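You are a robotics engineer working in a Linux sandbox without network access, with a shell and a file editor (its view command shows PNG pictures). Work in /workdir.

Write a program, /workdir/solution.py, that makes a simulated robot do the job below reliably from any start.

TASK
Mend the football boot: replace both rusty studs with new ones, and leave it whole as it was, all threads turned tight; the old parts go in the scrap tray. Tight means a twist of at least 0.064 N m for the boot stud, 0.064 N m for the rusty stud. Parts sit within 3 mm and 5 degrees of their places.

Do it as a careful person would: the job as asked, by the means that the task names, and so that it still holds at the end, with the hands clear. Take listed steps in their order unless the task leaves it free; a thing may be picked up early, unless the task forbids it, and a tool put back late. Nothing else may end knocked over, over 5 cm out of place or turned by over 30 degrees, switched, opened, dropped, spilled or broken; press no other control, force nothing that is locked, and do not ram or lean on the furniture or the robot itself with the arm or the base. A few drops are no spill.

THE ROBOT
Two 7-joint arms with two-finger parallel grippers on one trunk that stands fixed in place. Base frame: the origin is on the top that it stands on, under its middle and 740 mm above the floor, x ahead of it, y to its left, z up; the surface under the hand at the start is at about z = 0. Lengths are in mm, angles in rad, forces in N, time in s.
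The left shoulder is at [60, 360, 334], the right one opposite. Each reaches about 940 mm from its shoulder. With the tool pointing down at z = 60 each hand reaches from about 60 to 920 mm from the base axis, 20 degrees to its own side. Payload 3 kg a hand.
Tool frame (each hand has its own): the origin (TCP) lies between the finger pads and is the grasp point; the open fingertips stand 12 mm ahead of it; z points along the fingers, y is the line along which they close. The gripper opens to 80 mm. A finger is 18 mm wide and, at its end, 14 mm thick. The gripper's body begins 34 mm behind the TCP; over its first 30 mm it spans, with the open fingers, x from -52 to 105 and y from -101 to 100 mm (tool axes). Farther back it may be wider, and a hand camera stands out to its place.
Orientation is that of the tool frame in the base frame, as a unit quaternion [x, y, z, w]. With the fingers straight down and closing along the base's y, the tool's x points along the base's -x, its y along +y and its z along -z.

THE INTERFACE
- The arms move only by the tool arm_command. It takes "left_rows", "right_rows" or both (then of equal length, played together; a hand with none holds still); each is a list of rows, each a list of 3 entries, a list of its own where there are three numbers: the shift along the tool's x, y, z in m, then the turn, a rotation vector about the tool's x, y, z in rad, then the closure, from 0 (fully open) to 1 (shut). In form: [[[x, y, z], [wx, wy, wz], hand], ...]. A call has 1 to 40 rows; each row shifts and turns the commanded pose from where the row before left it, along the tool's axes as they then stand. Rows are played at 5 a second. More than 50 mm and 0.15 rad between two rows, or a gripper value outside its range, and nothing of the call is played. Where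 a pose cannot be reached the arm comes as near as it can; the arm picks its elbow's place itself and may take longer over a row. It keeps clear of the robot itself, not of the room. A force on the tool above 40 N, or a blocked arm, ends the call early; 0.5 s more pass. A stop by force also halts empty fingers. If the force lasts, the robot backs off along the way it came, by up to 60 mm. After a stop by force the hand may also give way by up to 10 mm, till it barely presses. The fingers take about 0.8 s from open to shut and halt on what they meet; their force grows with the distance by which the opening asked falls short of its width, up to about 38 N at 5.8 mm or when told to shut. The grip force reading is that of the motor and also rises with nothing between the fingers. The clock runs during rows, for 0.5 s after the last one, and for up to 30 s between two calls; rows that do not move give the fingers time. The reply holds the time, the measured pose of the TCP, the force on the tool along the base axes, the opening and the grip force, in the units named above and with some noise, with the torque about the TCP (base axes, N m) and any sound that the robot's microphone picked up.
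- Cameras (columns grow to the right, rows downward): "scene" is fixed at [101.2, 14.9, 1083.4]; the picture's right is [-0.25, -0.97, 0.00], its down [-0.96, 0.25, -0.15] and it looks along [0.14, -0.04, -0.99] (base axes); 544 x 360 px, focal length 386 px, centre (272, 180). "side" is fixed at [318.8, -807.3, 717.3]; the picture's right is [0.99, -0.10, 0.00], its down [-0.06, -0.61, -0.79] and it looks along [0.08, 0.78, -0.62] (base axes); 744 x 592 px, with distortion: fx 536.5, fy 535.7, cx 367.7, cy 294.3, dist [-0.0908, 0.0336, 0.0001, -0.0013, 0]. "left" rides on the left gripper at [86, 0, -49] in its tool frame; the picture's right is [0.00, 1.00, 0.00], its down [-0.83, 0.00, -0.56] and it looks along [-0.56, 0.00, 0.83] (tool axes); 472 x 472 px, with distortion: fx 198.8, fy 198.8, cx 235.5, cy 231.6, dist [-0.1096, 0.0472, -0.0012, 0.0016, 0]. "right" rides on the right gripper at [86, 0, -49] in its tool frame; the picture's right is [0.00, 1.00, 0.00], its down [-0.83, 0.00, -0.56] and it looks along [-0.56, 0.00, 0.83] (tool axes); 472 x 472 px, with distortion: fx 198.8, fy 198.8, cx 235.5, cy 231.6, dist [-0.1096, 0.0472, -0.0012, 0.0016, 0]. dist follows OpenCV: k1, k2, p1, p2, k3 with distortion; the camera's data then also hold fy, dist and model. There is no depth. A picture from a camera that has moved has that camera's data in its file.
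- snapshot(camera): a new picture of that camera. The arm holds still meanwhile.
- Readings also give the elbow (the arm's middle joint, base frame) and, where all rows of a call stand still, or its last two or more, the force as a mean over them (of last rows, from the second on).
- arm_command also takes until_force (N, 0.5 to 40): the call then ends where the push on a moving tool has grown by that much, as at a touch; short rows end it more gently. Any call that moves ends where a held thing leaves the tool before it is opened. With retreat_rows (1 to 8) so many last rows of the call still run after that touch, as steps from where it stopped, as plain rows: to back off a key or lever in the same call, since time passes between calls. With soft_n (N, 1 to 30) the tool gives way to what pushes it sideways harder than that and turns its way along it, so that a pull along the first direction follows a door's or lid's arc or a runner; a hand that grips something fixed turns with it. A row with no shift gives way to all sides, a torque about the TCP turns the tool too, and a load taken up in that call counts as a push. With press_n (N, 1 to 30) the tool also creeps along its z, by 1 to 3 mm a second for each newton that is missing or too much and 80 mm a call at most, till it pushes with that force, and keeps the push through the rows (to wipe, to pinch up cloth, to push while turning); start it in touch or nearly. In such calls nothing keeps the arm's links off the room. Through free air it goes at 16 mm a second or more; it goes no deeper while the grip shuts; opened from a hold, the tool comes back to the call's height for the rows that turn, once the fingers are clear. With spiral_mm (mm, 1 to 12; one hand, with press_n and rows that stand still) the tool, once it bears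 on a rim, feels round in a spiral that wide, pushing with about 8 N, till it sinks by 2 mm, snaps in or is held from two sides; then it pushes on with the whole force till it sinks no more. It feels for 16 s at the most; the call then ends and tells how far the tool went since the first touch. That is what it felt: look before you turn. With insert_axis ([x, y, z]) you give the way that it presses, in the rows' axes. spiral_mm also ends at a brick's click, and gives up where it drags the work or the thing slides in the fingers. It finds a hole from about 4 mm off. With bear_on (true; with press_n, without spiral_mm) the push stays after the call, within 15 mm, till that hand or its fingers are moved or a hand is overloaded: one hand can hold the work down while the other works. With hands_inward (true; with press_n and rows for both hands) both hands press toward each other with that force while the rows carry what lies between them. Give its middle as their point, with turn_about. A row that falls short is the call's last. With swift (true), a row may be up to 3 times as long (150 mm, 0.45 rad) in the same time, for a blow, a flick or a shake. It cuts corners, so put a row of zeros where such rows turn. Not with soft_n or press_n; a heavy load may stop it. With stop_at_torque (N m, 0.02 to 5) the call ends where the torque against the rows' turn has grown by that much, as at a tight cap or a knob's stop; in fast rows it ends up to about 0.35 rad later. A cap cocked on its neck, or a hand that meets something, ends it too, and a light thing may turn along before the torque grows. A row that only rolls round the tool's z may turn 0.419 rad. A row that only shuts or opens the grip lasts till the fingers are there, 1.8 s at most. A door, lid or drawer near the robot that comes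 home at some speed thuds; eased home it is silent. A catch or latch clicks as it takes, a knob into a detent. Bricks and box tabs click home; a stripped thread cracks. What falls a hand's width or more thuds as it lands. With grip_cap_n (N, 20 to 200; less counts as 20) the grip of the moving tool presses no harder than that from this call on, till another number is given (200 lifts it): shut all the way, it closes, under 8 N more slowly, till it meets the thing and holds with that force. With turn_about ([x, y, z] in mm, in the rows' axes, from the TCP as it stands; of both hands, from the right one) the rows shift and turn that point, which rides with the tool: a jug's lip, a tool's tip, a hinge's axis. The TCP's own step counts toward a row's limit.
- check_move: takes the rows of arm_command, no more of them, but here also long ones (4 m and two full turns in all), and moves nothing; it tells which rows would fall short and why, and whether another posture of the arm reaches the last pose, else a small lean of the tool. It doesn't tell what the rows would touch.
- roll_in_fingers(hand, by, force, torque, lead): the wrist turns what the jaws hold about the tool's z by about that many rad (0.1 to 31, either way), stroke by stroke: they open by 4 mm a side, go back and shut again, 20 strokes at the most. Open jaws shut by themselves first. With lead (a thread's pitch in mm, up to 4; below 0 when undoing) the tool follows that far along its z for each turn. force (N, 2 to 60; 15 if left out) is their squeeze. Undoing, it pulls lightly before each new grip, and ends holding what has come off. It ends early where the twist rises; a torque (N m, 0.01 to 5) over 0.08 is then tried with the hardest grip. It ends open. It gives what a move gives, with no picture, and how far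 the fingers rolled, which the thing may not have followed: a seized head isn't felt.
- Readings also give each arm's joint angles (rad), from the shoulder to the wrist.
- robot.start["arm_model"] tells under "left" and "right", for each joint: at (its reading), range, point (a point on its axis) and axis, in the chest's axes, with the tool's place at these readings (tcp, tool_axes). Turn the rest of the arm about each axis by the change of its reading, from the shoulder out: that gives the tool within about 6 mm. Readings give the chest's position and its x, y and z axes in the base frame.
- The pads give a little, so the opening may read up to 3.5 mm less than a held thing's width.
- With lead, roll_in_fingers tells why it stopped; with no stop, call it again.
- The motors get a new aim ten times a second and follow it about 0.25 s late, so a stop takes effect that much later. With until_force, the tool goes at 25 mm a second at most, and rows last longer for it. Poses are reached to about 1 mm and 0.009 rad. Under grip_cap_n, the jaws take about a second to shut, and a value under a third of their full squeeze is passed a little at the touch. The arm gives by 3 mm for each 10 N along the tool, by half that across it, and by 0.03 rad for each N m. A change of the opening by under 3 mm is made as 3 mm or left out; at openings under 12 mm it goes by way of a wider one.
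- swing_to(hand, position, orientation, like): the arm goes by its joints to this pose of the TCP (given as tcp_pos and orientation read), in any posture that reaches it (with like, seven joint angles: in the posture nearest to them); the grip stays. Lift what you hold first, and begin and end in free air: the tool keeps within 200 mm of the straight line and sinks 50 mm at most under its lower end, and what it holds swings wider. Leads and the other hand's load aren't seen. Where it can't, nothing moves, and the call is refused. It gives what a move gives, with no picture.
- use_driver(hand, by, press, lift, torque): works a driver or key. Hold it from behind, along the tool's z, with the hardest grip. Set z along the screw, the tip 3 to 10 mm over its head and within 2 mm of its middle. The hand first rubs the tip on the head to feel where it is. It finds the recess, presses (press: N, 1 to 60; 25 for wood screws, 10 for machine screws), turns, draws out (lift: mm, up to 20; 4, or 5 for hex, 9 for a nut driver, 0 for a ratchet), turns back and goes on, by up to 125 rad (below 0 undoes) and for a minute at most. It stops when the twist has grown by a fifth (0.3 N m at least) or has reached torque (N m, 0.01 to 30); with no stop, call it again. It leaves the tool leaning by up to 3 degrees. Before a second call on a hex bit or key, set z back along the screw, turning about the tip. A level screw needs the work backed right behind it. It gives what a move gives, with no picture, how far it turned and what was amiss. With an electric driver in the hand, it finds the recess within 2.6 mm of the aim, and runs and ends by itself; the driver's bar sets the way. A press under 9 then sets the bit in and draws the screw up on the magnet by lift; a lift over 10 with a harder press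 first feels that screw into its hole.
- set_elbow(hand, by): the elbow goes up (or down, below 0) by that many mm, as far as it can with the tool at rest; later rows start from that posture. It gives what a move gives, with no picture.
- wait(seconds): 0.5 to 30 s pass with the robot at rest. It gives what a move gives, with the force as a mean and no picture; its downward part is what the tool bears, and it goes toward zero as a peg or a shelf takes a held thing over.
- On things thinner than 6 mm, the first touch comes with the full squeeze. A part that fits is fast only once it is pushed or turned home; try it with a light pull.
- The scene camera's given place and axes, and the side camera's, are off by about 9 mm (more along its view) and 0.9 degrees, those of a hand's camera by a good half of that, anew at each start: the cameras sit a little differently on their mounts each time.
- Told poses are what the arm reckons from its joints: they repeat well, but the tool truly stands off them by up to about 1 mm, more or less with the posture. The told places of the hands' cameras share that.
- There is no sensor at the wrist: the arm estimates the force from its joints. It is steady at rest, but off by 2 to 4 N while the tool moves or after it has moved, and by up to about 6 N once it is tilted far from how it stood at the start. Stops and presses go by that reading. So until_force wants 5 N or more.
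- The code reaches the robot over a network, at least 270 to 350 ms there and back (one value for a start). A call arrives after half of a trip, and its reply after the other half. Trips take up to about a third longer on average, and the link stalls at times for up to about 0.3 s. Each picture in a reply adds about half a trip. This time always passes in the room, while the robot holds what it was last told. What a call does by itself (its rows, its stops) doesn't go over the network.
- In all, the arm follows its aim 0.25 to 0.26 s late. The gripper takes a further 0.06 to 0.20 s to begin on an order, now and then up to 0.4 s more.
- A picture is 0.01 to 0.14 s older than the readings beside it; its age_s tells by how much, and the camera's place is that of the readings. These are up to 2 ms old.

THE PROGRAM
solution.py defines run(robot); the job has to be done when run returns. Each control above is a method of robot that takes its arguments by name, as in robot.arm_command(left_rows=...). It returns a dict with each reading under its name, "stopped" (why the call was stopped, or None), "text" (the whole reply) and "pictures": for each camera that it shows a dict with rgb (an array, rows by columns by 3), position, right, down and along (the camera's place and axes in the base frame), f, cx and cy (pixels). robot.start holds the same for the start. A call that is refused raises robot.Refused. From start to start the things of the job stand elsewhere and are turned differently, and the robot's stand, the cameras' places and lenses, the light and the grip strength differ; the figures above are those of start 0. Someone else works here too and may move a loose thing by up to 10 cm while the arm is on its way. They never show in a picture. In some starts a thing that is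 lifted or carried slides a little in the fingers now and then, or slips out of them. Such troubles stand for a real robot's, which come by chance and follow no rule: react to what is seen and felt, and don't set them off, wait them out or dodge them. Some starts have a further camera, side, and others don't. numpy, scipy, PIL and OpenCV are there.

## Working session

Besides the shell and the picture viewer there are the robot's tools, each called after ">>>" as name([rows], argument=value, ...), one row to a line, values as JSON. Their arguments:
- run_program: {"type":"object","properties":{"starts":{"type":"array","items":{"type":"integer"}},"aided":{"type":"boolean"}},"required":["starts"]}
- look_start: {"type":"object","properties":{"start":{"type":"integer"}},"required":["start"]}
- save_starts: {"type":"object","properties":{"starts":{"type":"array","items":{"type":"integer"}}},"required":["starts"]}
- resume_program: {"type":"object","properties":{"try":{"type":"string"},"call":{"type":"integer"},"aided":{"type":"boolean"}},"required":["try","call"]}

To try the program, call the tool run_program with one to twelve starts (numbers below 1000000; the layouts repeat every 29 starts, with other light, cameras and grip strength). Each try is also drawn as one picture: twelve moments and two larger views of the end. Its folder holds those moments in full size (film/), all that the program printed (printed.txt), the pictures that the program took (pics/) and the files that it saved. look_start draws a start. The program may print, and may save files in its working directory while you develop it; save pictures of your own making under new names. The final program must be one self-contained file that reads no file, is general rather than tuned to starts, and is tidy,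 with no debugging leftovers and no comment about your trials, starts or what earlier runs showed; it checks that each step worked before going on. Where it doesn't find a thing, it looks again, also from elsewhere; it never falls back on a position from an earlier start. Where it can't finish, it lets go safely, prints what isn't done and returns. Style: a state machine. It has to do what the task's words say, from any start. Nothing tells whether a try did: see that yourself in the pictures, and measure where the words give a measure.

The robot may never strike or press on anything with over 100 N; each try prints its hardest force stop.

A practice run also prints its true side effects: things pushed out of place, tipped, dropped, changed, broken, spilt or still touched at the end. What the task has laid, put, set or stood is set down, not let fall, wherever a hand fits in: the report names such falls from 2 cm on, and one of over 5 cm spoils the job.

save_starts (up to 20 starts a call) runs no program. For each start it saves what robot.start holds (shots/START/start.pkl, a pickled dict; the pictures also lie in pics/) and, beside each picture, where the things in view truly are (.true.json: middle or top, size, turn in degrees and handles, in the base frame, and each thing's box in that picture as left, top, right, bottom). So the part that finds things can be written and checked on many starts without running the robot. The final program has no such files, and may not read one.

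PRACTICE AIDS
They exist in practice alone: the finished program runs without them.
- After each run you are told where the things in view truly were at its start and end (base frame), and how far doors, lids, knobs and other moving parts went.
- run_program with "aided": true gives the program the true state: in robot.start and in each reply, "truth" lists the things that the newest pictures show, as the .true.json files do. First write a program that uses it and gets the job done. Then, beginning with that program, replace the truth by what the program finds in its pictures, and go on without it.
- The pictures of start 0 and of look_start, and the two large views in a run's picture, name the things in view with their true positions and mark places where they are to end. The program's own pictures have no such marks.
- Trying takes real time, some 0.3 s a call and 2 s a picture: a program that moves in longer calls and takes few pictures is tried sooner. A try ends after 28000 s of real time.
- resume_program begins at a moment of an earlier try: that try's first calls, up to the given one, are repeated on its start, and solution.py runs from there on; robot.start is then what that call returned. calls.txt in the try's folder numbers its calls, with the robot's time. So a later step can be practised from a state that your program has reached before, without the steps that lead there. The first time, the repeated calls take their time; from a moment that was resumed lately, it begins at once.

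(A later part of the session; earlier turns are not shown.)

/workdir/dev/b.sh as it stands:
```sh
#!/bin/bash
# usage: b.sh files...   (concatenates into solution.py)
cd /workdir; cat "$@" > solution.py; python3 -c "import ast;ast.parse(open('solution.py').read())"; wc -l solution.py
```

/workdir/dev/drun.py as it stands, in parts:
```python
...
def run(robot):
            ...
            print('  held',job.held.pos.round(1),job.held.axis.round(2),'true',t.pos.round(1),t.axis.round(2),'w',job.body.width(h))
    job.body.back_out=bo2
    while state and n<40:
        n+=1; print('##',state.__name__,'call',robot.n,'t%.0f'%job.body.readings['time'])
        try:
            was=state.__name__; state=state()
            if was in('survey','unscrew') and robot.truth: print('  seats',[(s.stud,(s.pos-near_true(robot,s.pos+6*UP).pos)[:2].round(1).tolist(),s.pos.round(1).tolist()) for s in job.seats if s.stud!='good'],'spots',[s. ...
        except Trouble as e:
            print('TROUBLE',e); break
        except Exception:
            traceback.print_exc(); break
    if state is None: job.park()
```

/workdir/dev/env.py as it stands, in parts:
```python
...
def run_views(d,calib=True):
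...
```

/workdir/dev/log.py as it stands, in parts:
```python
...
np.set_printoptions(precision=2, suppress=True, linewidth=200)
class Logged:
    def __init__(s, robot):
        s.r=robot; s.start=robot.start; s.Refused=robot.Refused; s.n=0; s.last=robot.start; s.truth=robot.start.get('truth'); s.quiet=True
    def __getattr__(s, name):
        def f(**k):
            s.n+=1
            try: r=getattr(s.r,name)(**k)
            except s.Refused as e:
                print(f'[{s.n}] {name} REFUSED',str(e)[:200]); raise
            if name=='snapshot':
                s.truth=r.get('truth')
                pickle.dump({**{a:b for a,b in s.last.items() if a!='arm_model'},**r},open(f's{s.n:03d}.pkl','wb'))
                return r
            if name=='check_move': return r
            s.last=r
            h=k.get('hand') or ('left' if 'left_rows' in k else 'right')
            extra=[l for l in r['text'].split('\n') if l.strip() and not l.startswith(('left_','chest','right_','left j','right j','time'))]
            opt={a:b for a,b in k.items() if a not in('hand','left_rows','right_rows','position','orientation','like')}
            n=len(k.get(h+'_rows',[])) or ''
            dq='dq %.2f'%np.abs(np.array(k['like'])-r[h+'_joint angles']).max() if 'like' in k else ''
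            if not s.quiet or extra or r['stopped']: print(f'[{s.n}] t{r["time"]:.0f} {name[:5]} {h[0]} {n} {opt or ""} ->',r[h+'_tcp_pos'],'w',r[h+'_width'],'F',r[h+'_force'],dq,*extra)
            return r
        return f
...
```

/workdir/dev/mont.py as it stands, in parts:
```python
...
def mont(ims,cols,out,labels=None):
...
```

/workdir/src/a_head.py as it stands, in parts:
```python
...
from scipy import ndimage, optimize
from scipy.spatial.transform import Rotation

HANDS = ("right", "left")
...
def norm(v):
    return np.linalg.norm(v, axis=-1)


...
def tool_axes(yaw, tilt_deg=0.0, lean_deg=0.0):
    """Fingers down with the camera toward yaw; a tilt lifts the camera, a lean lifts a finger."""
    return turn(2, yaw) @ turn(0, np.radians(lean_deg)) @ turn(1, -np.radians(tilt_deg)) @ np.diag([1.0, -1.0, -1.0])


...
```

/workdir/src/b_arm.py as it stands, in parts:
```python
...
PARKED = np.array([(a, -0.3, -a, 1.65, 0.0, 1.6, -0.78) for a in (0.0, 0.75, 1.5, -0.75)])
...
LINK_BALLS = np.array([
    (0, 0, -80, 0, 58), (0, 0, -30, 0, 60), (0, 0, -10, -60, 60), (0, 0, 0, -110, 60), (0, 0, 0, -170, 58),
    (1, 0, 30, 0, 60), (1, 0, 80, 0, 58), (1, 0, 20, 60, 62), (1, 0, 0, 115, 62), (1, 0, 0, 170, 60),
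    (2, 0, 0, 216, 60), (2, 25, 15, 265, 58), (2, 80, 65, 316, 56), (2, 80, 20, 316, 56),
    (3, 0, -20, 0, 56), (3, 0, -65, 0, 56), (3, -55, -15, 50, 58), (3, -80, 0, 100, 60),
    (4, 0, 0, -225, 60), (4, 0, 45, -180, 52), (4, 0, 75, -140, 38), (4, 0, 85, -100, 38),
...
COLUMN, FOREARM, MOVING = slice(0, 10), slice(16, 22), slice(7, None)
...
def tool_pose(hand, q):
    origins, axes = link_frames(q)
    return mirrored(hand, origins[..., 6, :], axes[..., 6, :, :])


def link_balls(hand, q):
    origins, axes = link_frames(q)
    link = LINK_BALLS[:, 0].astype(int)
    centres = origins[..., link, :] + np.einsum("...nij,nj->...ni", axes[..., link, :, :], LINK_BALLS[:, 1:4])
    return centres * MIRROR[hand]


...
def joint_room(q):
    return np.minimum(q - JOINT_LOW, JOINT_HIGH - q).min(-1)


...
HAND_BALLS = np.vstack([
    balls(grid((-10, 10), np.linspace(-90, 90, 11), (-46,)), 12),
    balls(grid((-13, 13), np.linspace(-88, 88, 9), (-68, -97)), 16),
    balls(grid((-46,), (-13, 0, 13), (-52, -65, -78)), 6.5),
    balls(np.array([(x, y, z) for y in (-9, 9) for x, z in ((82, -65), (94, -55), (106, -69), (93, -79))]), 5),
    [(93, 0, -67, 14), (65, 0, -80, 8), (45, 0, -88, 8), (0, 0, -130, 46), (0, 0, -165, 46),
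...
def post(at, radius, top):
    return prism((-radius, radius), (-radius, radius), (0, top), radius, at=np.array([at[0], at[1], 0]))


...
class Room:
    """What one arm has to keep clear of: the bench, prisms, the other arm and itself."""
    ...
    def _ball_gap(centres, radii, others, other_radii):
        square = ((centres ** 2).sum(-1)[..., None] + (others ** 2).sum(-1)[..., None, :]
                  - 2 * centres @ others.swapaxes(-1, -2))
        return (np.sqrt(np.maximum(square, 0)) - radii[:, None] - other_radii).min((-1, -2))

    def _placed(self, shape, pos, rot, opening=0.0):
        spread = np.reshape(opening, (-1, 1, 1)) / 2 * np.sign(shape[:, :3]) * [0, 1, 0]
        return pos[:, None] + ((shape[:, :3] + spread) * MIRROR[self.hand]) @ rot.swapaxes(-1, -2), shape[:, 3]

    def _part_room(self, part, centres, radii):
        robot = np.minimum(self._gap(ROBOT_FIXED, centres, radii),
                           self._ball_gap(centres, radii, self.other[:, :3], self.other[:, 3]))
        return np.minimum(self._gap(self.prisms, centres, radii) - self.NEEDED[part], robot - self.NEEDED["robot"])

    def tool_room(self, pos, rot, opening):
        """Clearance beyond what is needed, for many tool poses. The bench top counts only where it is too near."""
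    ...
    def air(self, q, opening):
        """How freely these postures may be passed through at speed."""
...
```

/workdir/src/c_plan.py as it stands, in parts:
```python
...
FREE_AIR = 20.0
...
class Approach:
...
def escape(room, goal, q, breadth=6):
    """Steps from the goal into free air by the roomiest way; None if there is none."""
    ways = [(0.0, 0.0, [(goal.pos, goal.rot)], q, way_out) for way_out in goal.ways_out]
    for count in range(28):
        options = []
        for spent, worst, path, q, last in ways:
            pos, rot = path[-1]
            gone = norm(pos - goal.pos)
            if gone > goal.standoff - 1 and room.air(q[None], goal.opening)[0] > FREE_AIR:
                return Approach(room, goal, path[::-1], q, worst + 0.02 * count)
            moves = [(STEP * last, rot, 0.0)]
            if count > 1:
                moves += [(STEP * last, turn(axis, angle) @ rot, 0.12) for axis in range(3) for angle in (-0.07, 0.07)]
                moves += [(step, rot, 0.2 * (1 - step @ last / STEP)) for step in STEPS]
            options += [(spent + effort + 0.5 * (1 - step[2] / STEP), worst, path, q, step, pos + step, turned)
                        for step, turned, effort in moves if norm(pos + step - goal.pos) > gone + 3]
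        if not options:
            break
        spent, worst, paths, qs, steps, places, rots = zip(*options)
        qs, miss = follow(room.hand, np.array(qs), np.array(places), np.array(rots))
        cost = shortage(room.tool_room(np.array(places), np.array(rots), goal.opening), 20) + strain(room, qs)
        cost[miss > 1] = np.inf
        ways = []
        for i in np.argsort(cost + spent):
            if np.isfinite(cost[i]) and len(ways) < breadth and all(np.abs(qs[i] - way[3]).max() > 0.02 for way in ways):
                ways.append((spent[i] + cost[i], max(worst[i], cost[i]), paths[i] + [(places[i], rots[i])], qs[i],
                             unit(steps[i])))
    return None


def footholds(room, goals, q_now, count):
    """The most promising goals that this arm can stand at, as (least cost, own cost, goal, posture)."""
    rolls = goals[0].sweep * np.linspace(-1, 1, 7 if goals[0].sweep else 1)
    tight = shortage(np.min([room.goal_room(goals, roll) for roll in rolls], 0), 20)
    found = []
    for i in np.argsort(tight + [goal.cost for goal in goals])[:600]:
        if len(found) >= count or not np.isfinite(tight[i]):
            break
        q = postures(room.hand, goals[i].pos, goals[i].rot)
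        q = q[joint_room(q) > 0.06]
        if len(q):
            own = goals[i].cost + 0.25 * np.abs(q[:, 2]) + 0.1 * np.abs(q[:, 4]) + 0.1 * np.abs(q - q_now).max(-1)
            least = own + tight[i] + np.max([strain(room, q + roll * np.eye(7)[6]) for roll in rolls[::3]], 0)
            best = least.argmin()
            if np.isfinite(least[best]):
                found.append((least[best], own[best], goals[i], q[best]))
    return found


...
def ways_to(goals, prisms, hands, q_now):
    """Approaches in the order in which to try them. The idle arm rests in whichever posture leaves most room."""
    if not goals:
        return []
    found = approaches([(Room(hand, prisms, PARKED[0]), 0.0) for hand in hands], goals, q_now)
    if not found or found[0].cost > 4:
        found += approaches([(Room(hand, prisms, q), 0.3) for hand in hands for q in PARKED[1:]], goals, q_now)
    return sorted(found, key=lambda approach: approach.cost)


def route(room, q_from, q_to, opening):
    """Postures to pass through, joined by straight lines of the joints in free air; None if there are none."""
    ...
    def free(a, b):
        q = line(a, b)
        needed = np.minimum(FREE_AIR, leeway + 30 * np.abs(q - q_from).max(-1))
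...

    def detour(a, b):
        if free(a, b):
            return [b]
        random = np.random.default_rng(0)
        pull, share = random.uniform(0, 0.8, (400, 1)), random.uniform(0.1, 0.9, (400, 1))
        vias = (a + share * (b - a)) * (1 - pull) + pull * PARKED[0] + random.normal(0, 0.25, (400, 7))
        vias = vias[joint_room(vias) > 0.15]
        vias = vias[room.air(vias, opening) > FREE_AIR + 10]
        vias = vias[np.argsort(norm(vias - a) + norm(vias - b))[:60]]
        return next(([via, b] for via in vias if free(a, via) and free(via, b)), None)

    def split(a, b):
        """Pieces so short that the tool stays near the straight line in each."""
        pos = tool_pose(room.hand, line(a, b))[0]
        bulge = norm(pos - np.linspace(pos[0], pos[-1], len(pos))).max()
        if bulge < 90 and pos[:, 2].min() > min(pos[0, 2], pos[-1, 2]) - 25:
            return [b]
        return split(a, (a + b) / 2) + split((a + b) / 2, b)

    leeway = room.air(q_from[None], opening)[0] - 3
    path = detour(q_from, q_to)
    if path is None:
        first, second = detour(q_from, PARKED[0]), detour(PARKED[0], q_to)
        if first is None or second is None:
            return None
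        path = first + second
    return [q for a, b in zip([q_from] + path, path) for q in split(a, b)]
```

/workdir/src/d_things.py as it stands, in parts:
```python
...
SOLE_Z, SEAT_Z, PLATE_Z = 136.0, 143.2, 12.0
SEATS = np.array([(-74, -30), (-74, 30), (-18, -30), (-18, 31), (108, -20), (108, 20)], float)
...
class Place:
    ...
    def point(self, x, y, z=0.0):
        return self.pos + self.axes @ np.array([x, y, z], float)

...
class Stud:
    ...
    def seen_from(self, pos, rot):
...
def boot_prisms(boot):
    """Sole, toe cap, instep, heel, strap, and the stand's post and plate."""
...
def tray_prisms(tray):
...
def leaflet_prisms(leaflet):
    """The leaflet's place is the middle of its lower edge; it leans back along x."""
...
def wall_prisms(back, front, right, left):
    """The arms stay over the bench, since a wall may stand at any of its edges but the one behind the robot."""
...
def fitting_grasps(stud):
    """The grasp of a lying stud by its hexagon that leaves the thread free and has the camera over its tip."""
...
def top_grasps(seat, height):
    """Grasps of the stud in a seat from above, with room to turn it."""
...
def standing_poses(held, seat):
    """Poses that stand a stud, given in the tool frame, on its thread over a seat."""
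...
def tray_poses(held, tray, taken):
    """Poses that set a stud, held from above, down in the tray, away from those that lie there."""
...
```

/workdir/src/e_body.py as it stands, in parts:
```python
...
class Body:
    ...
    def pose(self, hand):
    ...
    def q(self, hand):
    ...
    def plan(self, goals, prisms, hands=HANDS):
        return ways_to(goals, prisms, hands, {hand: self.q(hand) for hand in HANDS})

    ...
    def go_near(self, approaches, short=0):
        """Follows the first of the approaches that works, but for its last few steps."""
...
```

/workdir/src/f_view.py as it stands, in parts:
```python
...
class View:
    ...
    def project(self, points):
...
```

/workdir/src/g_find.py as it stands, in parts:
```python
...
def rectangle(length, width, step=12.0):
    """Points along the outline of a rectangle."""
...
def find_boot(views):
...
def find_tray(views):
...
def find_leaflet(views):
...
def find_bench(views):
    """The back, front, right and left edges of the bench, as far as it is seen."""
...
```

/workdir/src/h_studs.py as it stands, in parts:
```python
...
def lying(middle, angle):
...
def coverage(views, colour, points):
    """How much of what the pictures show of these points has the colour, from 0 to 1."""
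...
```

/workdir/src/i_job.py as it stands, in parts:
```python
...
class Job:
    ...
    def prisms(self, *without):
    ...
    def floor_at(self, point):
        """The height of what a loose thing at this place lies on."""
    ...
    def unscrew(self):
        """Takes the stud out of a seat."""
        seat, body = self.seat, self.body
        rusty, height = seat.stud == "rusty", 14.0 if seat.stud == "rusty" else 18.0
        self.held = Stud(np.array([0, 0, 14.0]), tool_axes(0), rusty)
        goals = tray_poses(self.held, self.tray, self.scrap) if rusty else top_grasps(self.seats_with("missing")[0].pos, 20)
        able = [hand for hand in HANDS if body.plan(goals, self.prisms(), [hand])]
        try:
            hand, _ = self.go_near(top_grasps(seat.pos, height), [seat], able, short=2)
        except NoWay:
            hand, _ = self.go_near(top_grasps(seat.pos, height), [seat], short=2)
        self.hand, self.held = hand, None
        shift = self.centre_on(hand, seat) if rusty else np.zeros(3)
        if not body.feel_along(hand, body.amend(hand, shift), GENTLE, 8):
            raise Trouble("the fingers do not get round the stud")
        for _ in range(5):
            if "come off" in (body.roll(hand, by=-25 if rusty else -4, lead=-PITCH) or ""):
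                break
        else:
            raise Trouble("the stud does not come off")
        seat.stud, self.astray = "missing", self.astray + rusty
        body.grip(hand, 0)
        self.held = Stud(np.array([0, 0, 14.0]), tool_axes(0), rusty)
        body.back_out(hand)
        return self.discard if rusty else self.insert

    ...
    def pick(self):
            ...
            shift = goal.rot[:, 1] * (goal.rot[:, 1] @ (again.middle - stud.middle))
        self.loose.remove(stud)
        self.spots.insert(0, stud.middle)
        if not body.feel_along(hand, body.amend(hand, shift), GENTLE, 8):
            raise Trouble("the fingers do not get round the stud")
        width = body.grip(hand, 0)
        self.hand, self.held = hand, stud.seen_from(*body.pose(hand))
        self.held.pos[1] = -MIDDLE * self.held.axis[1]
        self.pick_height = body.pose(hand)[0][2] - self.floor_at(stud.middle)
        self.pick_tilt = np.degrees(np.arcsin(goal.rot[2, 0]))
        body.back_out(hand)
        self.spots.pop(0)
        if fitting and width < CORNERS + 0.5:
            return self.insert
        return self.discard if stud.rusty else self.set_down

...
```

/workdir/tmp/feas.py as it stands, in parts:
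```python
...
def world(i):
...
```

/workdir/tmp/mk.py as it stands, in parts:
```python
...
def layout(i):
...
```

>>> run_program(starts=[58], aided=true)

```text
start 58: the program ran to its end; ended at 250 s after 32 calls; force stops 0; side effects: fb rusty4 is still touched; picture: runs/020_start58/film.png
truly, at the start (base frame, mm): boot stud middle [266.0, 108.0, 150.0], turned -90.0 degrees; boot stud middle [307.0, -391.0, 8.0], turned -118.0 degrees; boot stud middle [276.0, -18.0, 150.0], turned -90.0 degrees; boot stud middle [215.0, -18.0, 150.0], turned -90.0 degrees; boot stud middle [339.0, -352.0, 8.0], turned -144.0 degrees; boot stud middle [216.0, -74.0, 150.0], turned -90.0 degrees; rusty stud middle [226.0, 108.0, 150.0], turned -90.0 degrees; rusty stud middle [276.0, -74.0, 150.0], turned -90.0 degrees; scrap top [201.0, 206.0, 4.0], turned -167.0 degrees; leaflet middle [651.0, -12.0, 133.0], turned -90.0 degrees; scrap tray middle [201.0, 206.0, 14.0], turned -167.0 degrees
truly, at the end (base frame, mm): boot stud middle [266.0, 108.0, 150.0], turned -90.0 degrees; boot stud middle [307.0, -391.0, 8.0], turned -118.0 degrees; boot stud middle [276.0, -18.0, 150.0], turned -90.0 degrees; boot stud middle [215.0, -18.0, 150.0], turned -90.0 degrees; boot stud middle [339.0, -352.0, 8.0], turned -144.0 degrees; boot stud middle [216.0, -74.0, 150.0], turned -90.0 degrees; rusty stud middle [226.0, 108.0, 150.0], turned -90.0 degrees; rusty stud middle [272.0, -72.0, 198.0], turned -105.0 degrees; scrap top [201.0, 206.0, 4.0], turned -167.0 degrees; scrap tray middle [201.0, 206.0, 14.0], turned -167.0 degrees; leaflet middle [651.0, -12.0, 133.0], turned -90.0 degrees
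## survey call 0 t0
  near r #0/3 c0.1 [ 384. -260.  331.] y180 t34 o80 n1
  near r #0/3 c0.1 [ 214. -100.  331.] y180 t34 o80 n1
  near r #0/3 c0.2 [494. -60. 331.] y180 t34 o80 n1
  near l #0/3 c0.2 [384. 260. 331.] y180 t34 o80 n1
  near l #0/3 c0.1 [214. 100. 331.] y180 t34 o80 n1
  near l #0/3 c0.2 [494.  60. 331.] y180 t34 o80 n1
  seats [('rusty', [-3.4, 0.8], [272.6, -73.2, 143.2]), ('rusty', [-2.0, 1.2], [224.0, 109.2, 143.2])] spots [[335.0, -351.0, 8.0], [302.0, -391.0, 8.0], [270.0, 183.0, 8.0], [292.0, -225.0, 24.0]] {'right': array([ 2.65,  1.83,  6.4 , -0.01]), 'left': array([3.08, 2.01, 5.33, 0.  ])}
## choose call 16 t22
## unscrew call 16 t22
  near l #0/3 c1.4 [273. -73. 157.] y75 t0 o26 n5
[26] t120 roll_ l  {'force': 15, 'by': -25, 'lead': -0.8} -> [276.1, -73.9, 158.4] w 27.4 F [-0.4, 0.0, -0.2]  fingers rolled: -15.027 strokes: 7
[27] t191 roll_ l  {'force': 15, 'by': -25, 'lead': -0.8} -> [275.9, -74.3, 160.6] w 25.2 F [-0.7, -0.4, 0.1]  fingers rolled: -15.708 strokes: 6
[28] t234 roll_ l  {'force': 15, 'by': -25, 'lead': -0.8} -> [276.1, -73.9, 166.0] w 15.4 F [-0.6, 0.0, -0.7]  fingers rolled: -9.25 strokes: 4 stopped: it has come off its thread and is still held
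  held [ 0.  0. 14.] [ 0.  0. -1.] true [ 0.3 -0.2 15.4] [ 0.  0. -1.] w 14.9
  seats [('missing', [4.7, -2.9], [276.7, -74.9, 143.2]), ('rusty', [-2.0, 1.2], [224.0, 109.2, 143.2])] spots [[335.0, -351.0, 8.0], [302.0, -391.0, 8.0], [270.0, 183.0, 8.0], [292.0, -225.0, 24.0]] {'right': array([ 2.65,  1.83,  6.4 , -0.01]), 'left': array([3.08, 2.01, 5.33, 0.  ])}
## discard call 32 t249
## set_down call 32 t249
Traceback (most recent call last):
  File "solution.py", line 1573, in run
    was=state.__name__; state=state()
                              ~~~~~^^
  File "solution.py", line 1432, in set_down
    rot = tool_axes(yaw, self.pick_tilt)
                         ^^^^^^^^^^^^^^
AttributeError: 'Job' object has no attribute 'pick_tilt'
```

```bash
cd /workdir; cat > tmp/feas2.py <<'E'
import sys; args=sys.argv[1:]; sys.argv=sys.argv[:1]
exec(open('/workdir/tmp/feas.py').read())
top=Stud(np.array([0,0,14.]),tool_axes(0))
s0=lying(np.array([0,0,8.]),0); g=fitting_grasps(s0)[0]; side=s0.seen_from(g.pos,g.rot)
def c(A): return '%.1f'%A[0].cost if A else ' - '
for i in map(int,args):
    boot,tray,leaf,studs,pr=world(i); t0=time.time(); o=''
    o+=' tray '+' '.join(c(ways_to(tray_poses(top,tray,[]),pr(),[h],Q)) for h in HANDS)
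    for k in (0,5):
        seat=boot.point(*SEATS[k],SEAT_Z); P=pr([k])+[post(seat,10,SEAT_Z)]
        o+=' | top%d '%k+' '.join(c(ways_to(top_grasps(seat,14),P,[h],Q)) for h in HANDS)
        o+=' ins '+' '.join(c(ways_to(standing_poses(side,seat),P,[h],Q)) for h in HANDS)
    print(i,o,'t%.0f'%(time.time()-t0),flush=True)
E
export OMP_NUM_THREADS=1; (timeout 550 python3 tmp/feas2.py $(seq 0 2 28) > tmp/f0.txt 2>&1 &  timeout 550 python3 tmp/feas2.py $(seq 1 2 27) > tmp/f1.txt 2>&1; wait); cat tmp/f0.txt tmp/f1.txt | sort -n
```

```text
0  tray 1.0 1.4 | top0 3.0 2.3 ins 1.8 1.8 | top5 2.6 5.7 ins 3.8  -  t3
1  tray 0.5 1.2 | top0 2.8 2.3 ins 2.1 1.7 | top5 2.6  -  ins 3.2 6.0 t2
2  tray 4.5 1.4 | top0 2.3 4.1 ins 1.8 1.7 | top5 3.6  -  ins  -   -  t3
3  tray 0.2 1.0 | top0 6.0 2.3 ins 1.7 1.8 | top5 2.7 2.9 ins 2.6 6.0 t3
4  tray 0.2 0.5 | top0 2.3 2.4 ins 1.9 1.7 | top5 2.6  -  ins 3.2  -  t2
5  tray 0.4 1.2 | top0 3.0 2.3 ins 1.9 1.8 | top5 2.6 5.7 ins 3.8  -  t3
6  tray 0.2 1.2 | top0 3.9 2.3 ins 1.9 1.7 | top5 2.6  -  ins 2.4  -  t2
7  tray 1.2 1.3 | top0 3.0 2.3 ins 1.8 1.8 | top5 2.6 5.7 ins 3.8  -  t3
8  tray 0.2 0.2 | top0 6.0 2.3 ins 1.7 1.8 | top5 2.7 2.9 ins 2.6 6.0 t3
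9  tray 0.7 2.5 | top0 3.0 2.3 ins 1.8 1.8 | top5 2.6 5.7 ins 3.8  -  t3
10  tray 0.3 0.8 | top0 3.0 2.3 ins 1.8 1.8 | top5 2.6 5.7 ins 3.8  -  t3
11  tray 0.3 0.8 | top0 3.0 2.3 ins 1.8 1.8 | top5 2.6 5.7 ins 3.8  -  t3
12  tray 0.2 0.8 | top0 6.0 2.3 ins 1.8 2.6 | top5 2.7 2.9 ins 2.6 6.0 t3
13  tray 0.5 1.3 | top0 3.0 2.3 ins 1.8 1.8 | top5 2.6 5.7 ins 3.8  -  t3
14  tray 0.2 0.7 | top0 4.1 2.3 ins 1.8 1.8 | top5 2.6 3.7 ins 3.8  -  t3
15  tray 0.8 0.9 | top0 2.3 2.4 ins 1.9 1.7 | top5 2.6  -  ins 3.2  -  t2
16  tray 1.0 1.2 | top0 2.3 3.9 ins 3.5 3.8 | top5 4.1 2.6 ins 1.9 1.8 t3
17  tray 1.2 1.3 | top0 2.4 2.4 ins 1.8 1.7 | top5 2.6  -  ins 3.9  -  t2
18  tray 0.2 0.7 | top0 3.0 2.3 ins 1.8 1.8 | top5 2.6 5.7 ins 3.8  -  t3
19  tray 0.2 0.3 | top0 3.0 2.3 ins 1.8 1.8 | top5 2.6 5.7 ins 3.8  -  t3
20  tray 0.8 1.1 | top0 6.0 2.3 ins 1.8 4.7 | top5 2.7 2.9 ins 2.6 6.0 t3
21  tray 0.3 0.9 | top0  -  2.4 ins 1.7 1.9 | top5 4.8 2.6 ins 2.2 2.3 t3
22  tray 0.2 0.8 | top0 3.0 2.3 ins 1.8 1.8 | top5 2.6 5.7 ins 3.8  -  t3
23  tray 1.3 0.8 | top0 2.3 2.4 ins 1.9 1.7 | top5 2.6  -  ins 3.2  -  t2
24  tray 0.2 0.2 | top0 4.1 2.3 ins 1.8 1.8 | top5 2.6 3.7 ins 3.8  -  t3
25  tray 0.7 0.7 | top0 6.1 2.3 ins 2.1 1.8 | top5 2.8 5.1 ins 2.8 7.1 t4
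26  tray 0.2 0.8 | top0  -  2.3 ins 1.8 1.8 | top5 3.1 6.2 ins 2.5 6.1 t3
27  tray 0.5 0.8 | top0 2.3 2.4 ins 1.8 1.7 | top5 2.6  -  ins 3.2  -  t2
28  tray 0.5 1.4 | top0 3.0 2.3 ins 1.8 1.8 | top5 2.6 5.7 ins 3.8  -  t3
```

```bash
cd /workdir; tail -12 runs/020_start58/calls.txt | cut -c1-250; cat > tmp/d1.py <<'E'
import sys
exec(open('/workdir/tmp/feas.py').read())
V=run_views('runs/020_start58'); S=V[:6]; v=V[-1]; print(v.q)
boot=find_boot(S)[0]; tray=find_tray(S)[0]; leaf,ls=find_leaflet(S); print(find_bench(S),leaf,ls,tray,boot)
P=boot_prisms(boot)+tray_prisms(tray)+leaflet_prisms(leaf)+wall_prisms(*find_bench(S))+[post(boot.point(*x),10,163) for x in SEATS[1:]]
top=Stud(np.array([0,0,14.]),tool_axes(0))
A=ways_to(tray_poses(top,tray,[]),P,['left'],v.q)
for a in A:
    r=route(a.room,v.q['left'],a.q,26); print(a.cost,a.q,r and len(r),a.room.air(v.q['left'][None],26))
E
python3 tmp/d1.py
```

```text
21 37.2 s snapshot
22 41.5 s arm_command
23 41.9 s snapshot
24 44.7 s arm_command
25 49.0 s arm_command
26 119.9 s roll_in_fingers
27 191.2 s roll_in_fingers
28 234.1 s roll_in_fingers
29 235.1 s arm_command
30 244.0 s arm_command
31 249.0 s arm_command
32 249.3 s snapshot
{'right': array([ 0.01, -0.3 , -0.01,  1.65, -0.  ,  1.6 , -0.78]), 'left': array([ 0.56, -0.01,  0.55,  2.44,  0.  ,  0.71, -0.71])}
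(np.float64(-87.0), np.float64(780.0), np.float64(-699.0), np.float64(696.0)) Place(pos=array([546.22, -13.99,   0.  ]), yaw=np.float64(0.0012807750622615462)) 0.8186106 Place(pos=array([198.89, 206.37,   0.  ]), yaw=np.float64(0.2200265625358907)) Place(pos=array([243.18,   1.05,   0.  ]), yaw=np.float64(1.5628117429330706))
1.4988767670878218 [ 1.03  0.11 -0.52  2.83 -2.56 -0.29  1.6 ] None [37.81]
1.7165126347415063 [ 0.96  0.11 -0.43  2.82 -2.6  -0.28 -0.45] None [37.81]
2.3958761661412167 [ 1.45  0.23 -0.93  2.84 -2.35 -0.32  1.85] None [37.81]
```

```bash
cd /workdir; python3 - <<'E'
s=open('src/c_plan.py').read()
a=s.index('    def detour(a, b):'); b=s.index('    def split(a, b):')
s=s[:a]+'''    def detour():
        """The shortest way over random postures; a link is tested only once a way would use it."""
        random = np.random.default_rng(0)
        centres = np.array([q_from, q_to, PARKED[0]])
        vias = random.dirichlet((0.6, 0.6, 0.5), 900) @ centres + random.normal(0, 1, (900, 7)) * random.uniform(0.1, 0.5, (900, 1))
        vias = vias[joint_room(vias) > 0.12]
        nodes = np.vstack([centres, vias[room.air(vias, opening) > FREE_AIR + 5][:250]])
        lengths, tested = norm(nodes[:, None] - nodes) ** 1.3 + 0.6, set()
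        for _ in range(150):
            _, before = csgraph.dijkstra(lengths, indices=1, return_predecessors=True)
            way = [0]
            while way[-1] > 1 or len(way) == 1:
                way.append(before[way[-1]])
            if way[-1] < 0:
                break
            for link in zip(way, way[1:]):
                if link not in tested and not free(*nodes[list(link)]):
                    lengths[link] = lengths[link[::-1]] = np.inf
                    break
                tested.add(link)
            else:
                return list(nodes[way[1:]])
        return None

'''+s[b:]
a=s.index('    path = detour(q_from, q_to)')
s=s[:a]+'''    path = [q_to] if free(q_from, q_to) else detour()
    return path and [q for a, b in zip([q_from] + path, path) for q in split(a, b)]
'''
s=s.replace("0.1 * np.abs(q[:, 4])","0.25 * np.abs(q[:, 4])")
s=s.replace('''    """Approaches in the order in which to try them. The idle arm rests in whichever posture leaves most room."""''','''    """Approaches in the order in which to try them; hands tells what using each hand costs extra.
    The idle arm rests in whichever posture leaves most room."""''')
s=s.replace("[(Room(hand, prisms, PARKED[0]), 0.0) for hand in hands]","[(Room(hand, prisms, PARKED[0]), hands[hand]) for hand in hands]")
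s=s.replace("[(Room(hand, prisms, q), 0.3) for hand in hands for q in PARKED[1:]], goals, q_now)","[(Room(hand, prisms, q), hands[hand] + 0.3) for hand in hands for q in PARKED[1:]],\n                            goals, q_now)")
open('src/c_plan.py','w').write(s)
s=open('src/a_head.py').read()
s=s.replace("from scipy.spatial.transform","from scipy.sparse import csgraph\nfrom scipy.spatial.transform")
open('src/a_head.py','w').write(s)
s=open('src/e_body.py').read()
s=s.replace('''        return ways_to(goals, prisms, hands, {hand''','''        hands = hands if isinstance(hands, dict) else dict.fromkeys(hands, 0.0)
        return ways_to(goals, prisms, hands, {hand''')
open('src/e_body.py','w').write(s)
s=open('src/i_job.py').read()
s=s.replace('''        able = [hand for hand in HANDS if body.plan(goals, self.prisms(), [hand])]
        try:
            hand, _ = self.go_near(top_grasps(seat.pos, height), [seat], able, short=2)
        except NoWay:
            hand, _ = self.go_near(top_grasps(seat.pos, height), [seat], short=2)
''','''        onward = {hand: min([12.0] + [way.cost for way in body.plan(goals, self.prisms(), [hand])]) for hand in HANDS}
        hand, _ = self.go_near(top_grasps(seat.pos, height), [seat], onward, short=2)
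''')
s=s.replace('''        self.pick_height = body.pose(hand)[0][2] - self.floor_at(stud.middle)
''','')
s=s.replace('''        self.hand, self.held = hand, None
''','''        self.hand, self.held, self.pick_tilt = hand, None, 0.0
''')
open('src/i_job.py','w').write(s)
for f in('tmp/feas.py','tmp/feas2.py'):
    s=open(f).read()
    if 'def wt' not in s and f=='tmp/feas.py': s=s.replace("Q={h","_w=ways_to\ndef ways_to(g,p,h,q): return _w(g,p,dict.fromkeys(h,0.),q)\n# def wt\nQ={h")
    open(f,'w').write(s)
E
sed -i 's/^for a in A:/for a in A:\n    t0=time.time()/; s/,26))$/,26),time.time()-t0)/' tmp/d1.py; python3 tmp/d1.py; dev/b.sh src/[a-y]_*.py dev/log.py dev/drun.py
```

```text
{'right': array([ 0.01, -0.3 , -0.01,  1.65, -0.  ,  1.6 , -0.78]), 'left': array([ 0.56, -0.01,  0.55,  2.44,  0.  ,  0.71, -0.71])}
(np.float64(-87.0), np.float64(780.0), np.float64(-699.0), np.float64(696.0)) Place(pos=array([546.22, -13.99,   0.  ]), yaw=np.float64(0.0012807750622615462)) 0.8186106 Place(pos=array([198.89, 206.37,   0.  ]), yaw=np.float64(0.2200265625358907)) Place(pos=array([243.18,   1.05,   0.  ]), yaw=np.float64(1.5628117429330706))
1.8808649581317414 [ 1.03  0.11 -0.52  2.83 -2.56 -0.29  1.6 ] 3 [37.81] 1.778425693511963
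2.1011688440109966 [ 0.96  0.11 -0.43  2.82 -2.6  -0.28 -0.45] None [37.81] 1.9660882949829102
2.7472638189720326 [ 1.45  0.23 -0.93  2.84 -2.35 -0.32  1.85] None [37.81] 1.902742862701416
1585 solution.py
```

```bash
cd /workdir; python3 - <<'E'
s=open('src/c_plan.py').read()
a=s.index('        vias = random.dirichlet'); b=s.index('        vias = vias[joint_room')
s=s[:a]+'''        shares = random.dirichlet((0.5, 0.5, 0.4), (900, 2)).repeat((4, 3), 1)     # for the arm, and for the wrist
        vias = (shares * centres.T).sum(-1) + random.normal(0, 0.2, (900, 7))
'''+s[b:]
open('src/c_plan.py','w').write(s)
E
python3 tmp/d1.py | tail -3; dev/b.sh src/[a-y]_*.py dev/log.py dev/drun.py
```

```text
1.8808649581317414 [ 1.03  0.11 -0.52  2.83 -2.56 -0.29  1.6 ] None [37.81] 1.9365456104278564
2.1011688440109966 [ 0.96  0.11 -0.43  2.82 -2.6  -0.28 -0.45] None [37.81] 2.4646077156066895
2.7472638189720326 [ 1.45  0.23 -0.93  2.84 -2.35 -0.32  1.85] None [37.81] 2.021907091140747
1586 solution.py
```

>>> run_program(starts=[58], aided=true)

```text
start 58: the program ran to its end; ended at 268 s after 35 calls; force stops 0; side effects: none; picture: runs/021_start58/film.png
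truly, at the start (base frame, mm): boot stud middle [266.0, 108.0, 150.0], turned -90.0 degrees; boot stud middle [307.0, -391.0, 8.0], turned -118.0 degrees; boot stud middle [276.0, -18.0, 150.0], turned -90.0 degrees; boot stud middle [215.0, -18.0, 150.0], turned -90.0 degrees; boot stud middle [339.0, -352.0, 8.0], turned -144.0 degrees; boot stud middle [216.0, -74.0, 150.0], turned -90.0 degrees; rusty stud middle [226.0, 108.0, 150.0], turned -90.0 degrees; rusty stud middle [276.0, -74.0, 150.0], turned -90.0 degrees; scrap top [201.0, 206.0, 4.0], turned -167.0 degrees; leaflet middle [651.0, -12.0, 133.0], turned -90.0 degrees; scrap tray middle [201.0, 206.0, 14.0], turned -167.0 degrees
truly, at the end (base frame, mm): boot stud middle [266.0, 108.0, 150.0], turned -90.0 degrees; boot stud middle [307.0, -391.0, 8.0], turned -118.0 degrees; boot stud middle [276.0, -18.0, 150.0], turned -90.0 degrees; boot stud middle [215.0, -18.0, 150.0], turned -90.0 degrees; boot stud middle [339.0, -352.0, 8.0], turned -144.0 degrees; boot stud middle [216.0, -74.0, 150.0], turned -90.0 degrees; rusty stud middle [226.0, 108.0, 150.0], turned -90.0 degrees; rusty stud middle [332.0, 312.0, 8.0], turned -98.0 degrees; scrap top [201.0, 206.0, 4.0], turned -167.0 degrees; scrap tray middle [201.0, 206.0, 14.0], turned -167.0 degrees; leaflet middle [651.0, -12.0, 133.0], turned -90.0 degrees
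## survey call 0 t0
  near r #0/3 c0.1 [ 384. -260.  331.] y180 t34 o80 n1
  near r #0/3 c0.2 [ 214. -100.  331.] y180 t34 o80 n1
  near r #0/3 c0.2 [494. -60. 331.] y180 t34 o80 n1
  near l #0/3 c0.2 [384. 260. 331.] y180 t34 o80 n1
  near l #0/3 c0.2 [214. 100. 331.] y180 t34 o80 n1
  near l #0/3 c0.2 [494.  60. 331.] y180 t34 o80 n1
  seats [('rusty', [-4.0, 0.6], [272.0, -73.4, 143.2]), ('rusty', [-1.2, 1.4], [224.8, 109.4, 143.2])] spots [[336.0, -351.0, 8.0], [304.0, -392.0, 8.0], [292.0, -224.0, 24.0], [293.0, 119.0, 20.0]] {'right': array([ 2.64,  1.98,  6.08, -0.01]), 'left': array([3.07, 2.17, 5.33, 0.  ])}
## choose call 16 t23
## unscrew call 16 t23
  near l #0/3 c3.3 [272. -73. 157.] y75 t0 o26 n5
[26] t123 roll_ l  {'force': 15, 'by': -25, 'lead': -0.8} -> [276.1, -74.0, 158.8] w 27.4 F [1.0, -0.8, -0.4]  fingers rolled: -15.027 strokes: 7
[27] t195 roll_ l  {'force': 15, 'by': -25, 'lead': -0.8} -> [276.1, -74.2, 160.8] w 25.2 F [-0.3, -1.4, -1.1]  fingers rolled: -15.708 strokes: 6
[28] t239 roll_ l  {'force': 15, 'by': -25, 'lead': -0.8} -> [275.1, -74.2, 166.5] w 15.4 F [-0.4, -1.0, -0.1]  fingers rolled: -9.25 strokes: 4 stopped: it has come off its thread and is still held
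  held [ 0.  0. 14.] [ 0.  0. -1.] true [-0.5 -0.1 13.3] [ 0.   -0.01 -1.  ] w 14.9
  seats [('missing', [6.5, -1.8], [276.7, -74.8, 143.2]), ('rusty', [-1.2, 1.4], [224.8, 109.4, 143.2])] spots [[336.0, -351.0, 8.0], [304.0, -392.0, 8.0], [292.0, -224.0, 24.0], [293.0, 119.0, 20.0]] {'right': array([ 2.64,  1.98,  6.08, -0.01]), 'left': array([3.07, 2.17, 5.33, 0.  ])}
## discard call 32 t254
## set_down call 32 t254
[35] t268 arm_c l 9 {'until_force': 10} -> [360.5, 319.7, 29.8] w 0.0 F [0.4, 0.1, 1.1]  stopped in row 9 (left hand): the held thing left the tool; the commanded pose is now the measured one
TROUBLE the left hand has lost its stud
```

```bash
cd /workdir; cat >> tmp/d1.py <<'E'
a=A[0]; R=a.room
for q in np.linspace(a.q,[0.5,-0.2,-0.3,1.8,-2.56,-0.29,1.6],6).tolist()+np.linspace([0.5,-0.2,-0.3,1.8,-2.56,-0.29,1.6],PARKED[0],8).tolist():
    q=np.array([q]); pos,rot=tool_pose('left',q); links,radii=link_balls('left',q),LINK_BALLS[:,4]; hand,hr=R._placed(HAND_BALLS,pos,rot)
    print(q[0],pos[0].round(),R.air(q,26),R.tool_room(pos,rot,26),R._ball_gap(hand,hr,links[:,COLUMN],radii[COLUMN]),R._ball_gap(links[:,-8:],radii[-8:],links[:,COLUMN],radii[COLUMN]),R._ball_gap(hand[:,:-5],hr[:-5],links[:,FOREARM],radii[FOREARM]),R._part_room('arm',links[:,MOVING],radii[MOVING]))
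E
python3 tmp/d1.py | tail -14
```

```text
[ 1.03  0.11 -0.52  2.83 -2.56 -0.29  1.6 ] [199. 206.  84.] [20.22] [20.22] [72.8] [77.04] [163.68] [46.]
[ 0.93  0.05 -0.47  2.62 -2.56 -0.29  1.6 ] [314. 154. 132.] [9.64] [9.64] [162.3] [139.21] [163.64] [46.]
[ 0.82 -0.01 -0.43  2.42 -2.56 -0.29  1.6 ] [424. 125. 214.] [49.] [49.] [235.96] [197.52] [163.61] [46.]
[ 0.71 -0.08 -0.39  2.21 -2.56 -0.29  1.6 ] [517. 121. 325.] [49.] [49.] [298.48] [241.32] [163.58] [46.]
[ 0.61 -0.14 -0.34  2.01 -2.56 -0.29  1.6 ] [582. 142. 459.] [49.] [49.] [341.85] [269.] [163.55] [46.]
[ 0.5  -0.2  -0.3   1.8  -2.56 -0.29  1.6 ] [611. 181. 606.] [49.] [49.] [372.] [293.69] [163.52] [46.]
[ 0.5  -0.2  -0.3   1.8  -2.56 -0.29  1.6 ] [611. 181. 606.] [49.] [49.] [372.] [293.69] [163.52] [46.]
[ 0.43 -0.21 -0.26  1.78 -2.19 -0.02  1.26] [646. 199. 692.] [49.] [49.] [410.69] [282.11] [176.38] [46.]
[ 0.36 -0.23 -0.21  1.76 -1.83  0.25  0.92] [665. 257. 758.] [49.] [49.] [446.35] [276.21] [186.73] [46.]
[ 0.29 -0.24 -0.17  1.74 -1.46  0.52  0.58] [666. 333. 784.] [49.] [49.] [473.34] [277.29] [182.57] [46.]
[ 0.21 -0.26 -0.13  1.71 -1.1   0.79  0.24] [649. 397. 767.] [49.] [49.] [488.35] [285.4] [174.5] [46.]
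[ 0.14 -0.27 -0.09  1.69 -0.73  1.06 -0.1 ] [619. 427. 722.] [49.] [49.] [461.75] [299.28] [166.94] [46.]
[ 0.07 -0.29 -0.04  1.67 -0.37  1.33 -0.44] [578. 413. 671.] [49.] [49.] [430.37] [316.83] [137.04] [46.]
[ 0.   -0.3  -0.    1.65  0.    1.6  -0.78] [528. 360. 638.] [49.] [49.] [404.06] [335.65] [107.59] [46.]
```

```bash
cd /workdir; python3 - <<'E'
s=open('src/c_plan.py').read()
s=s.replace("room.air(q[None], goal.opening)[0] > FREE_AIR:","room.air(q[None], goal.opening)[0] > FREE_AIR + max(22 - count, 3):")
s=s.replace("+ random.normal(0, 0.2, (900, 7))","+ random.normal(0, random.uniform(0.05, 0.3, (900, 1)), (900, 7))")
open('src/c_plan.py','w').write(s)
s=open('dev/drun.py').read()
s=s.replace("            print('TROUBLE',e); break","            print('TROUBLE',e); break")
open('dev/drun.py','w').write(s)
E
python3 tmp/d1.py | sed -n 3,5p; dev/b.sh src/[a-y]_*.py dev/log.py dev/drun.py
```

```text
1.8342060433520393 [ 0.91  0.12 -0.52  2.8  -2.63 -0.31  1.46] 3 [37.81] 0.5496430397033691
2.326989210851283 [ 0.86 -0.08 -0.35  2.83 -2.63 -0.39 -0.5 ] None [37.81] 1.7289609909057617
2.8072638189720323 [ 1.42  0.14 -1.05  2.82 -2.51 -0.36  1.79] None [37.81] 1.7118988037109375
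1586 solution.py
```

>>> run_program(starts=[29], aided=true)

```text
start 29: the program ran to its end; ended at 350 s after 88 calls; force stops 0; side effects: fb rusty4 is still touched; picture: runs/022_start29/film.png
truly, at the start (base frame, mm): boot stud middle [266.0, 108.0, 150.0], turned -90.0 degrees; boot stud middle [307.0, -391.0, 8.0], turned -118.0 degrees; boot stud middle [276.0, -18.0, 150.0], turned -90.0 degrees; boot stud middle [215.0, -18.0, 150.0], turned -90.0 degrees; boot stud middle [339.0, -352.0, 8.0], turned -144.0 degrees; boot stud middle [216.0, -74.0, 150.0], turned -90.0 degrees; rusty stud middle [226.0, 108.0, 150.0], turned -90.0 degrees; rusty stud middle [276.0, -74.0, 150.0], turned -90.0 degrees; scrap top [201.0, 206.0, 4.0], turned -167.0 degrees; leaflet middle [651.0, -12.0, 133.0], turned -90.0 degrees
truly, at the end (base frame, mm): boot stud middle [266.0, 108.0, 150.0], turned -90.0 degrees; boot stud middle [307.0, -391.0, 8.0], turned -118.0 degrees; boot stud middle [276.0, -18.0, 150.0], turned -90.0 degrees; boot stud middle [215.0, -18.0, 150.0], turned -90.0 degrees; boot stud middle [339.0, -352.0, 8.0], turned -144.0 degrees; boot stud middle [216.0, -74.0, 150.0], turned -90.0 degrees; rusty stud middle [226.0, 108.0, 150.0], turned -90.0 degrees; rusty stud middle [221.0, 169.0, 194.0], turned -60.0 degrees; scrap top [201.0, 206.0, 4.0], turned -167.0 degrees; scrap tray middle [201.0, 206.0, 14.0], turned -167.0 degrees
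])] spots [[338.0, -353.0, 8.0], [305.0, -393.0, 8.0], [269.0, 198.0, 8.0], [258.0, 246.0, 8.0]] {'right': array([-6.95,  0.75,  9.33,  0.01]), 'left': array([ 5.45, -4.72,  1.22,  0.01])}
## choose call 14 t20
## unscrew call 14 t20
  near l #0/3 c3.1 [276. -75. 157.] y75 t0 o26 n6
[24] t118 roll_ l  {'force': 15, 'by': -25, 'lead': -0.8} -> [275.7, -74.1, 160.2] w 27.0 F [0.4, 1.0, 0.5]  fingers rolled: -15.027 strokes: 7
[25] t189 roll_ l  {'force': 15, 'by': -25, 'lead': -0.8} -> [276.0, -74.1, 162.7] w 25.1 F [-0.3, 0.9, 0.2]  fingers rolled: -15.533 strokes: 6
[26] t233 roll_ l  {'force': 15, 'by': -25, 'lead': -0.8} -> [275.7, -74.7, 168.8] w 15.0 F [0.4, 1.4, -0.2]  fingers rolled: -9.599 strokes: 4 stopped: it has come off its thread and is still held
  held [ 0.  0. 14.] [ 0.  0. -1.] true [-0.1  0.5 16.4] [ 0.01  0.   -1.  ] w 14.8
  seats [('missing', [-0.9, -55.6], [275.1, -73.6, 143.2]), ('rusty', [2.0, -0.1], [228.0, 107.9, 143.2])] spots [[338.0, -353.0, 8.0], [305.0, -393.0, 8.0], [269.0, 198.0, 8.0], [258.0, 246.0, 8.0]] {'right': array([-6.95,  0.75,  9.33,  0.01]), 'left': array([ 5.45, -4.72,  1.22,  0.01])}
## discard call 30 t249
[32] swing_to REFUSED it found no way there; nothing moved
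[34] swing_to REFUSED it found no way there; nothing moved
  near l #0/3 c1.8 [201. 206.  24.] y90 t0 o26 n8
  held [ 0.  0. 14.] [ 0.  0. -1.] true [ 0.1  1.2 15.5] [-0.06 -0.17 -0.98] w 14.8
[41] swing_to REFUSED it found no way there; nothing moved
  near l #0/3 c0.6 [226. 163. 203.] y120 t30 o30 n1
[48] swing_to REFUSED it found no way there; nothing moved
  near l #0/3 c1.8 [199. 208.  24.] y90 t0 o26 n9
  held [ 0.  0. 14.] [ 0.  0. -1.] true [ 0.2  1.3 15.6] [-0.13 -0.22 -0.97] w 14.8
[55] swing_to REFUSED it found no way there; nothing moved
  near l #0/3 c0.7 [224. 165. 203.] y120 t30 o30 n1
[62] swing_to REFUSED it found no way there; nothing moved
  near l #0/3 c1.9 [198. 208.  24.] y90 t0 o26 n9
  held [ 0.  0. 14.] [ 0.  0. -1.] true [ 0.4  1.5 15.5] [-0.14 -0.22 -0.97] w 14.8
[69] swing_to REFUSED it found no way there; nothing moved
  near l #0/3 c0.7 [223. 164. 203.] y120 t30 o30 n1
[76] swing_to REFUSED it found no way there; nothing moved
  near l #0/3 c1.8 [198. 209.  24.] y90 t0 o26 n9
  held [ 0.  0. 14.] [ 0.  0. -1.] true [-0.   1.3 15.7] [-0.14 -0.22 -0.96] w 14.8
[83] swing_to REFUSED it found no way there; nothing moved
  near l #0/3 c0.7 [223. 165. 203.] y120 t30 o30 n1
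TROUBLE the rusty stud cannot be set down in the tray
```

```bash
cd /workdir; python3 - <<'E'
s=open('dev/log.py').read()
s=s.replace("            if not s.quiet or extra or r['stopped']: print(f'[{s.n}] t{r[\"time\"]:.0f} {name[:5]} {h[0]} {n} {opt or \"\"} ->',r[h+'_tcp_pos'],'w',r[h+'_width'],'F',r[h+'_force'],dq,*extra)",
"            log(f'[{s.n}] t{r[\"time\"]:.0f} {name[:5]} {h[0]} {n} {opt or \"\"} ->',r[h+'_tcp_pos'],'w',r[h+'_width'],'F',r[h+'_force'],dq,*extra,*(['q',np.array(r[h+'_joint angles'])] if dq else []))")
s=s.replace("print(f'[{s.n}] {name} REFUSED'","log(f'[{s.n}] {name} REFUSED'")
s=s.replace("                return r\n            if name=='check_move'","                log(f'[{s.n}] snap',k['camera']); return r\n            if name=='check_move'")
s=s.replace("class Logged:","def log(*a):\n    with open('log.txt','a') as f: print(*a,file=f)\nclass Logged:")
open('dev/log.py','w').write(s)
s=open('dev/drun.py').read()
s=s.replace("print(","log(").replace("log('TROUBLE',e)","log('TROUBLE',e); print('TROUBLE',was,robot.n,e)")
open('dev/drun.py','w').write(s)
E
grep -n "log(" dev/log.py | cut -c1-120; sed -n 36,42p runs/022_start29/calls.txt; cat > tmp/d2.py <<'E'
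exec(open('/workdir/dev/env.py').read())
V=run_views('runs/022_start29'); print([v.f[-7:-4] for v in V]); tray=layout(0)[1]
ims=[]
for v in V[9:12]:
    inside=np.array([tray.point(x,y,4) for x,y in rectangle(104,74)])
    print(v.pose[0],coverage([v],'red',inside),find_tray([v]))
    im=v.picture['rgb'][:,:,::-1].copy()
    for u in v.project(inside): cv2.circle(im,tuple(int(x) for x in u),2,(255,0,0),-1)
    ims.append(im)
mont(ims,3,'tmp/o.png')
E
python3 tmp/d2.py
```

```text
5:def log(*a):
15:                log(f'[{s.n}] {name} REFUSED',str(e)[:200]); raise
19:                log(f'[{s.n}] snap',k['camera']); return r
27:            log(f'[{s.n}] t{r["time"]:.0f} {name[:5]} {h[0]} {n} {opt or ""} ->',r[h+'_tcp_pos'],'w',r[h+'_width'],'F
36 262.3 s snapshot
37 265.3 s arm_command
38 265.6 s snapshot
39 267.9 s swing_to
40 269.4 s swing_to
41 271.8 s swing_to
42 274.1 s swing_to
['003', '005', '007', '010', '012', '014', '019', '021', '030', '038', '040', '046', '052', '054', '060', '066', '068', '074', '080', '082', '088']
[206.7 211.5  69.8] 0.5088666217810289 (Place(pos=array([199.62, 214.18,   0.  ]), yaw=np.float64(0.2067442850323625)), np.float32(0.7048977))
[225.5 230.8  87.1] 0.3617945914077912 (Place(pos=array([200.46, 217.26,   0.  ]), yaw=np.float64(0.22176087009081707)), np.float32(0.7488641))
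[225.6 162.3 202.6] 0.3782620385184904 (Place(pos=array([199.03, 208.48,   0.  ]), yaw=np.float64(0.23343000578383702)), np.float32(0.9803421))
```

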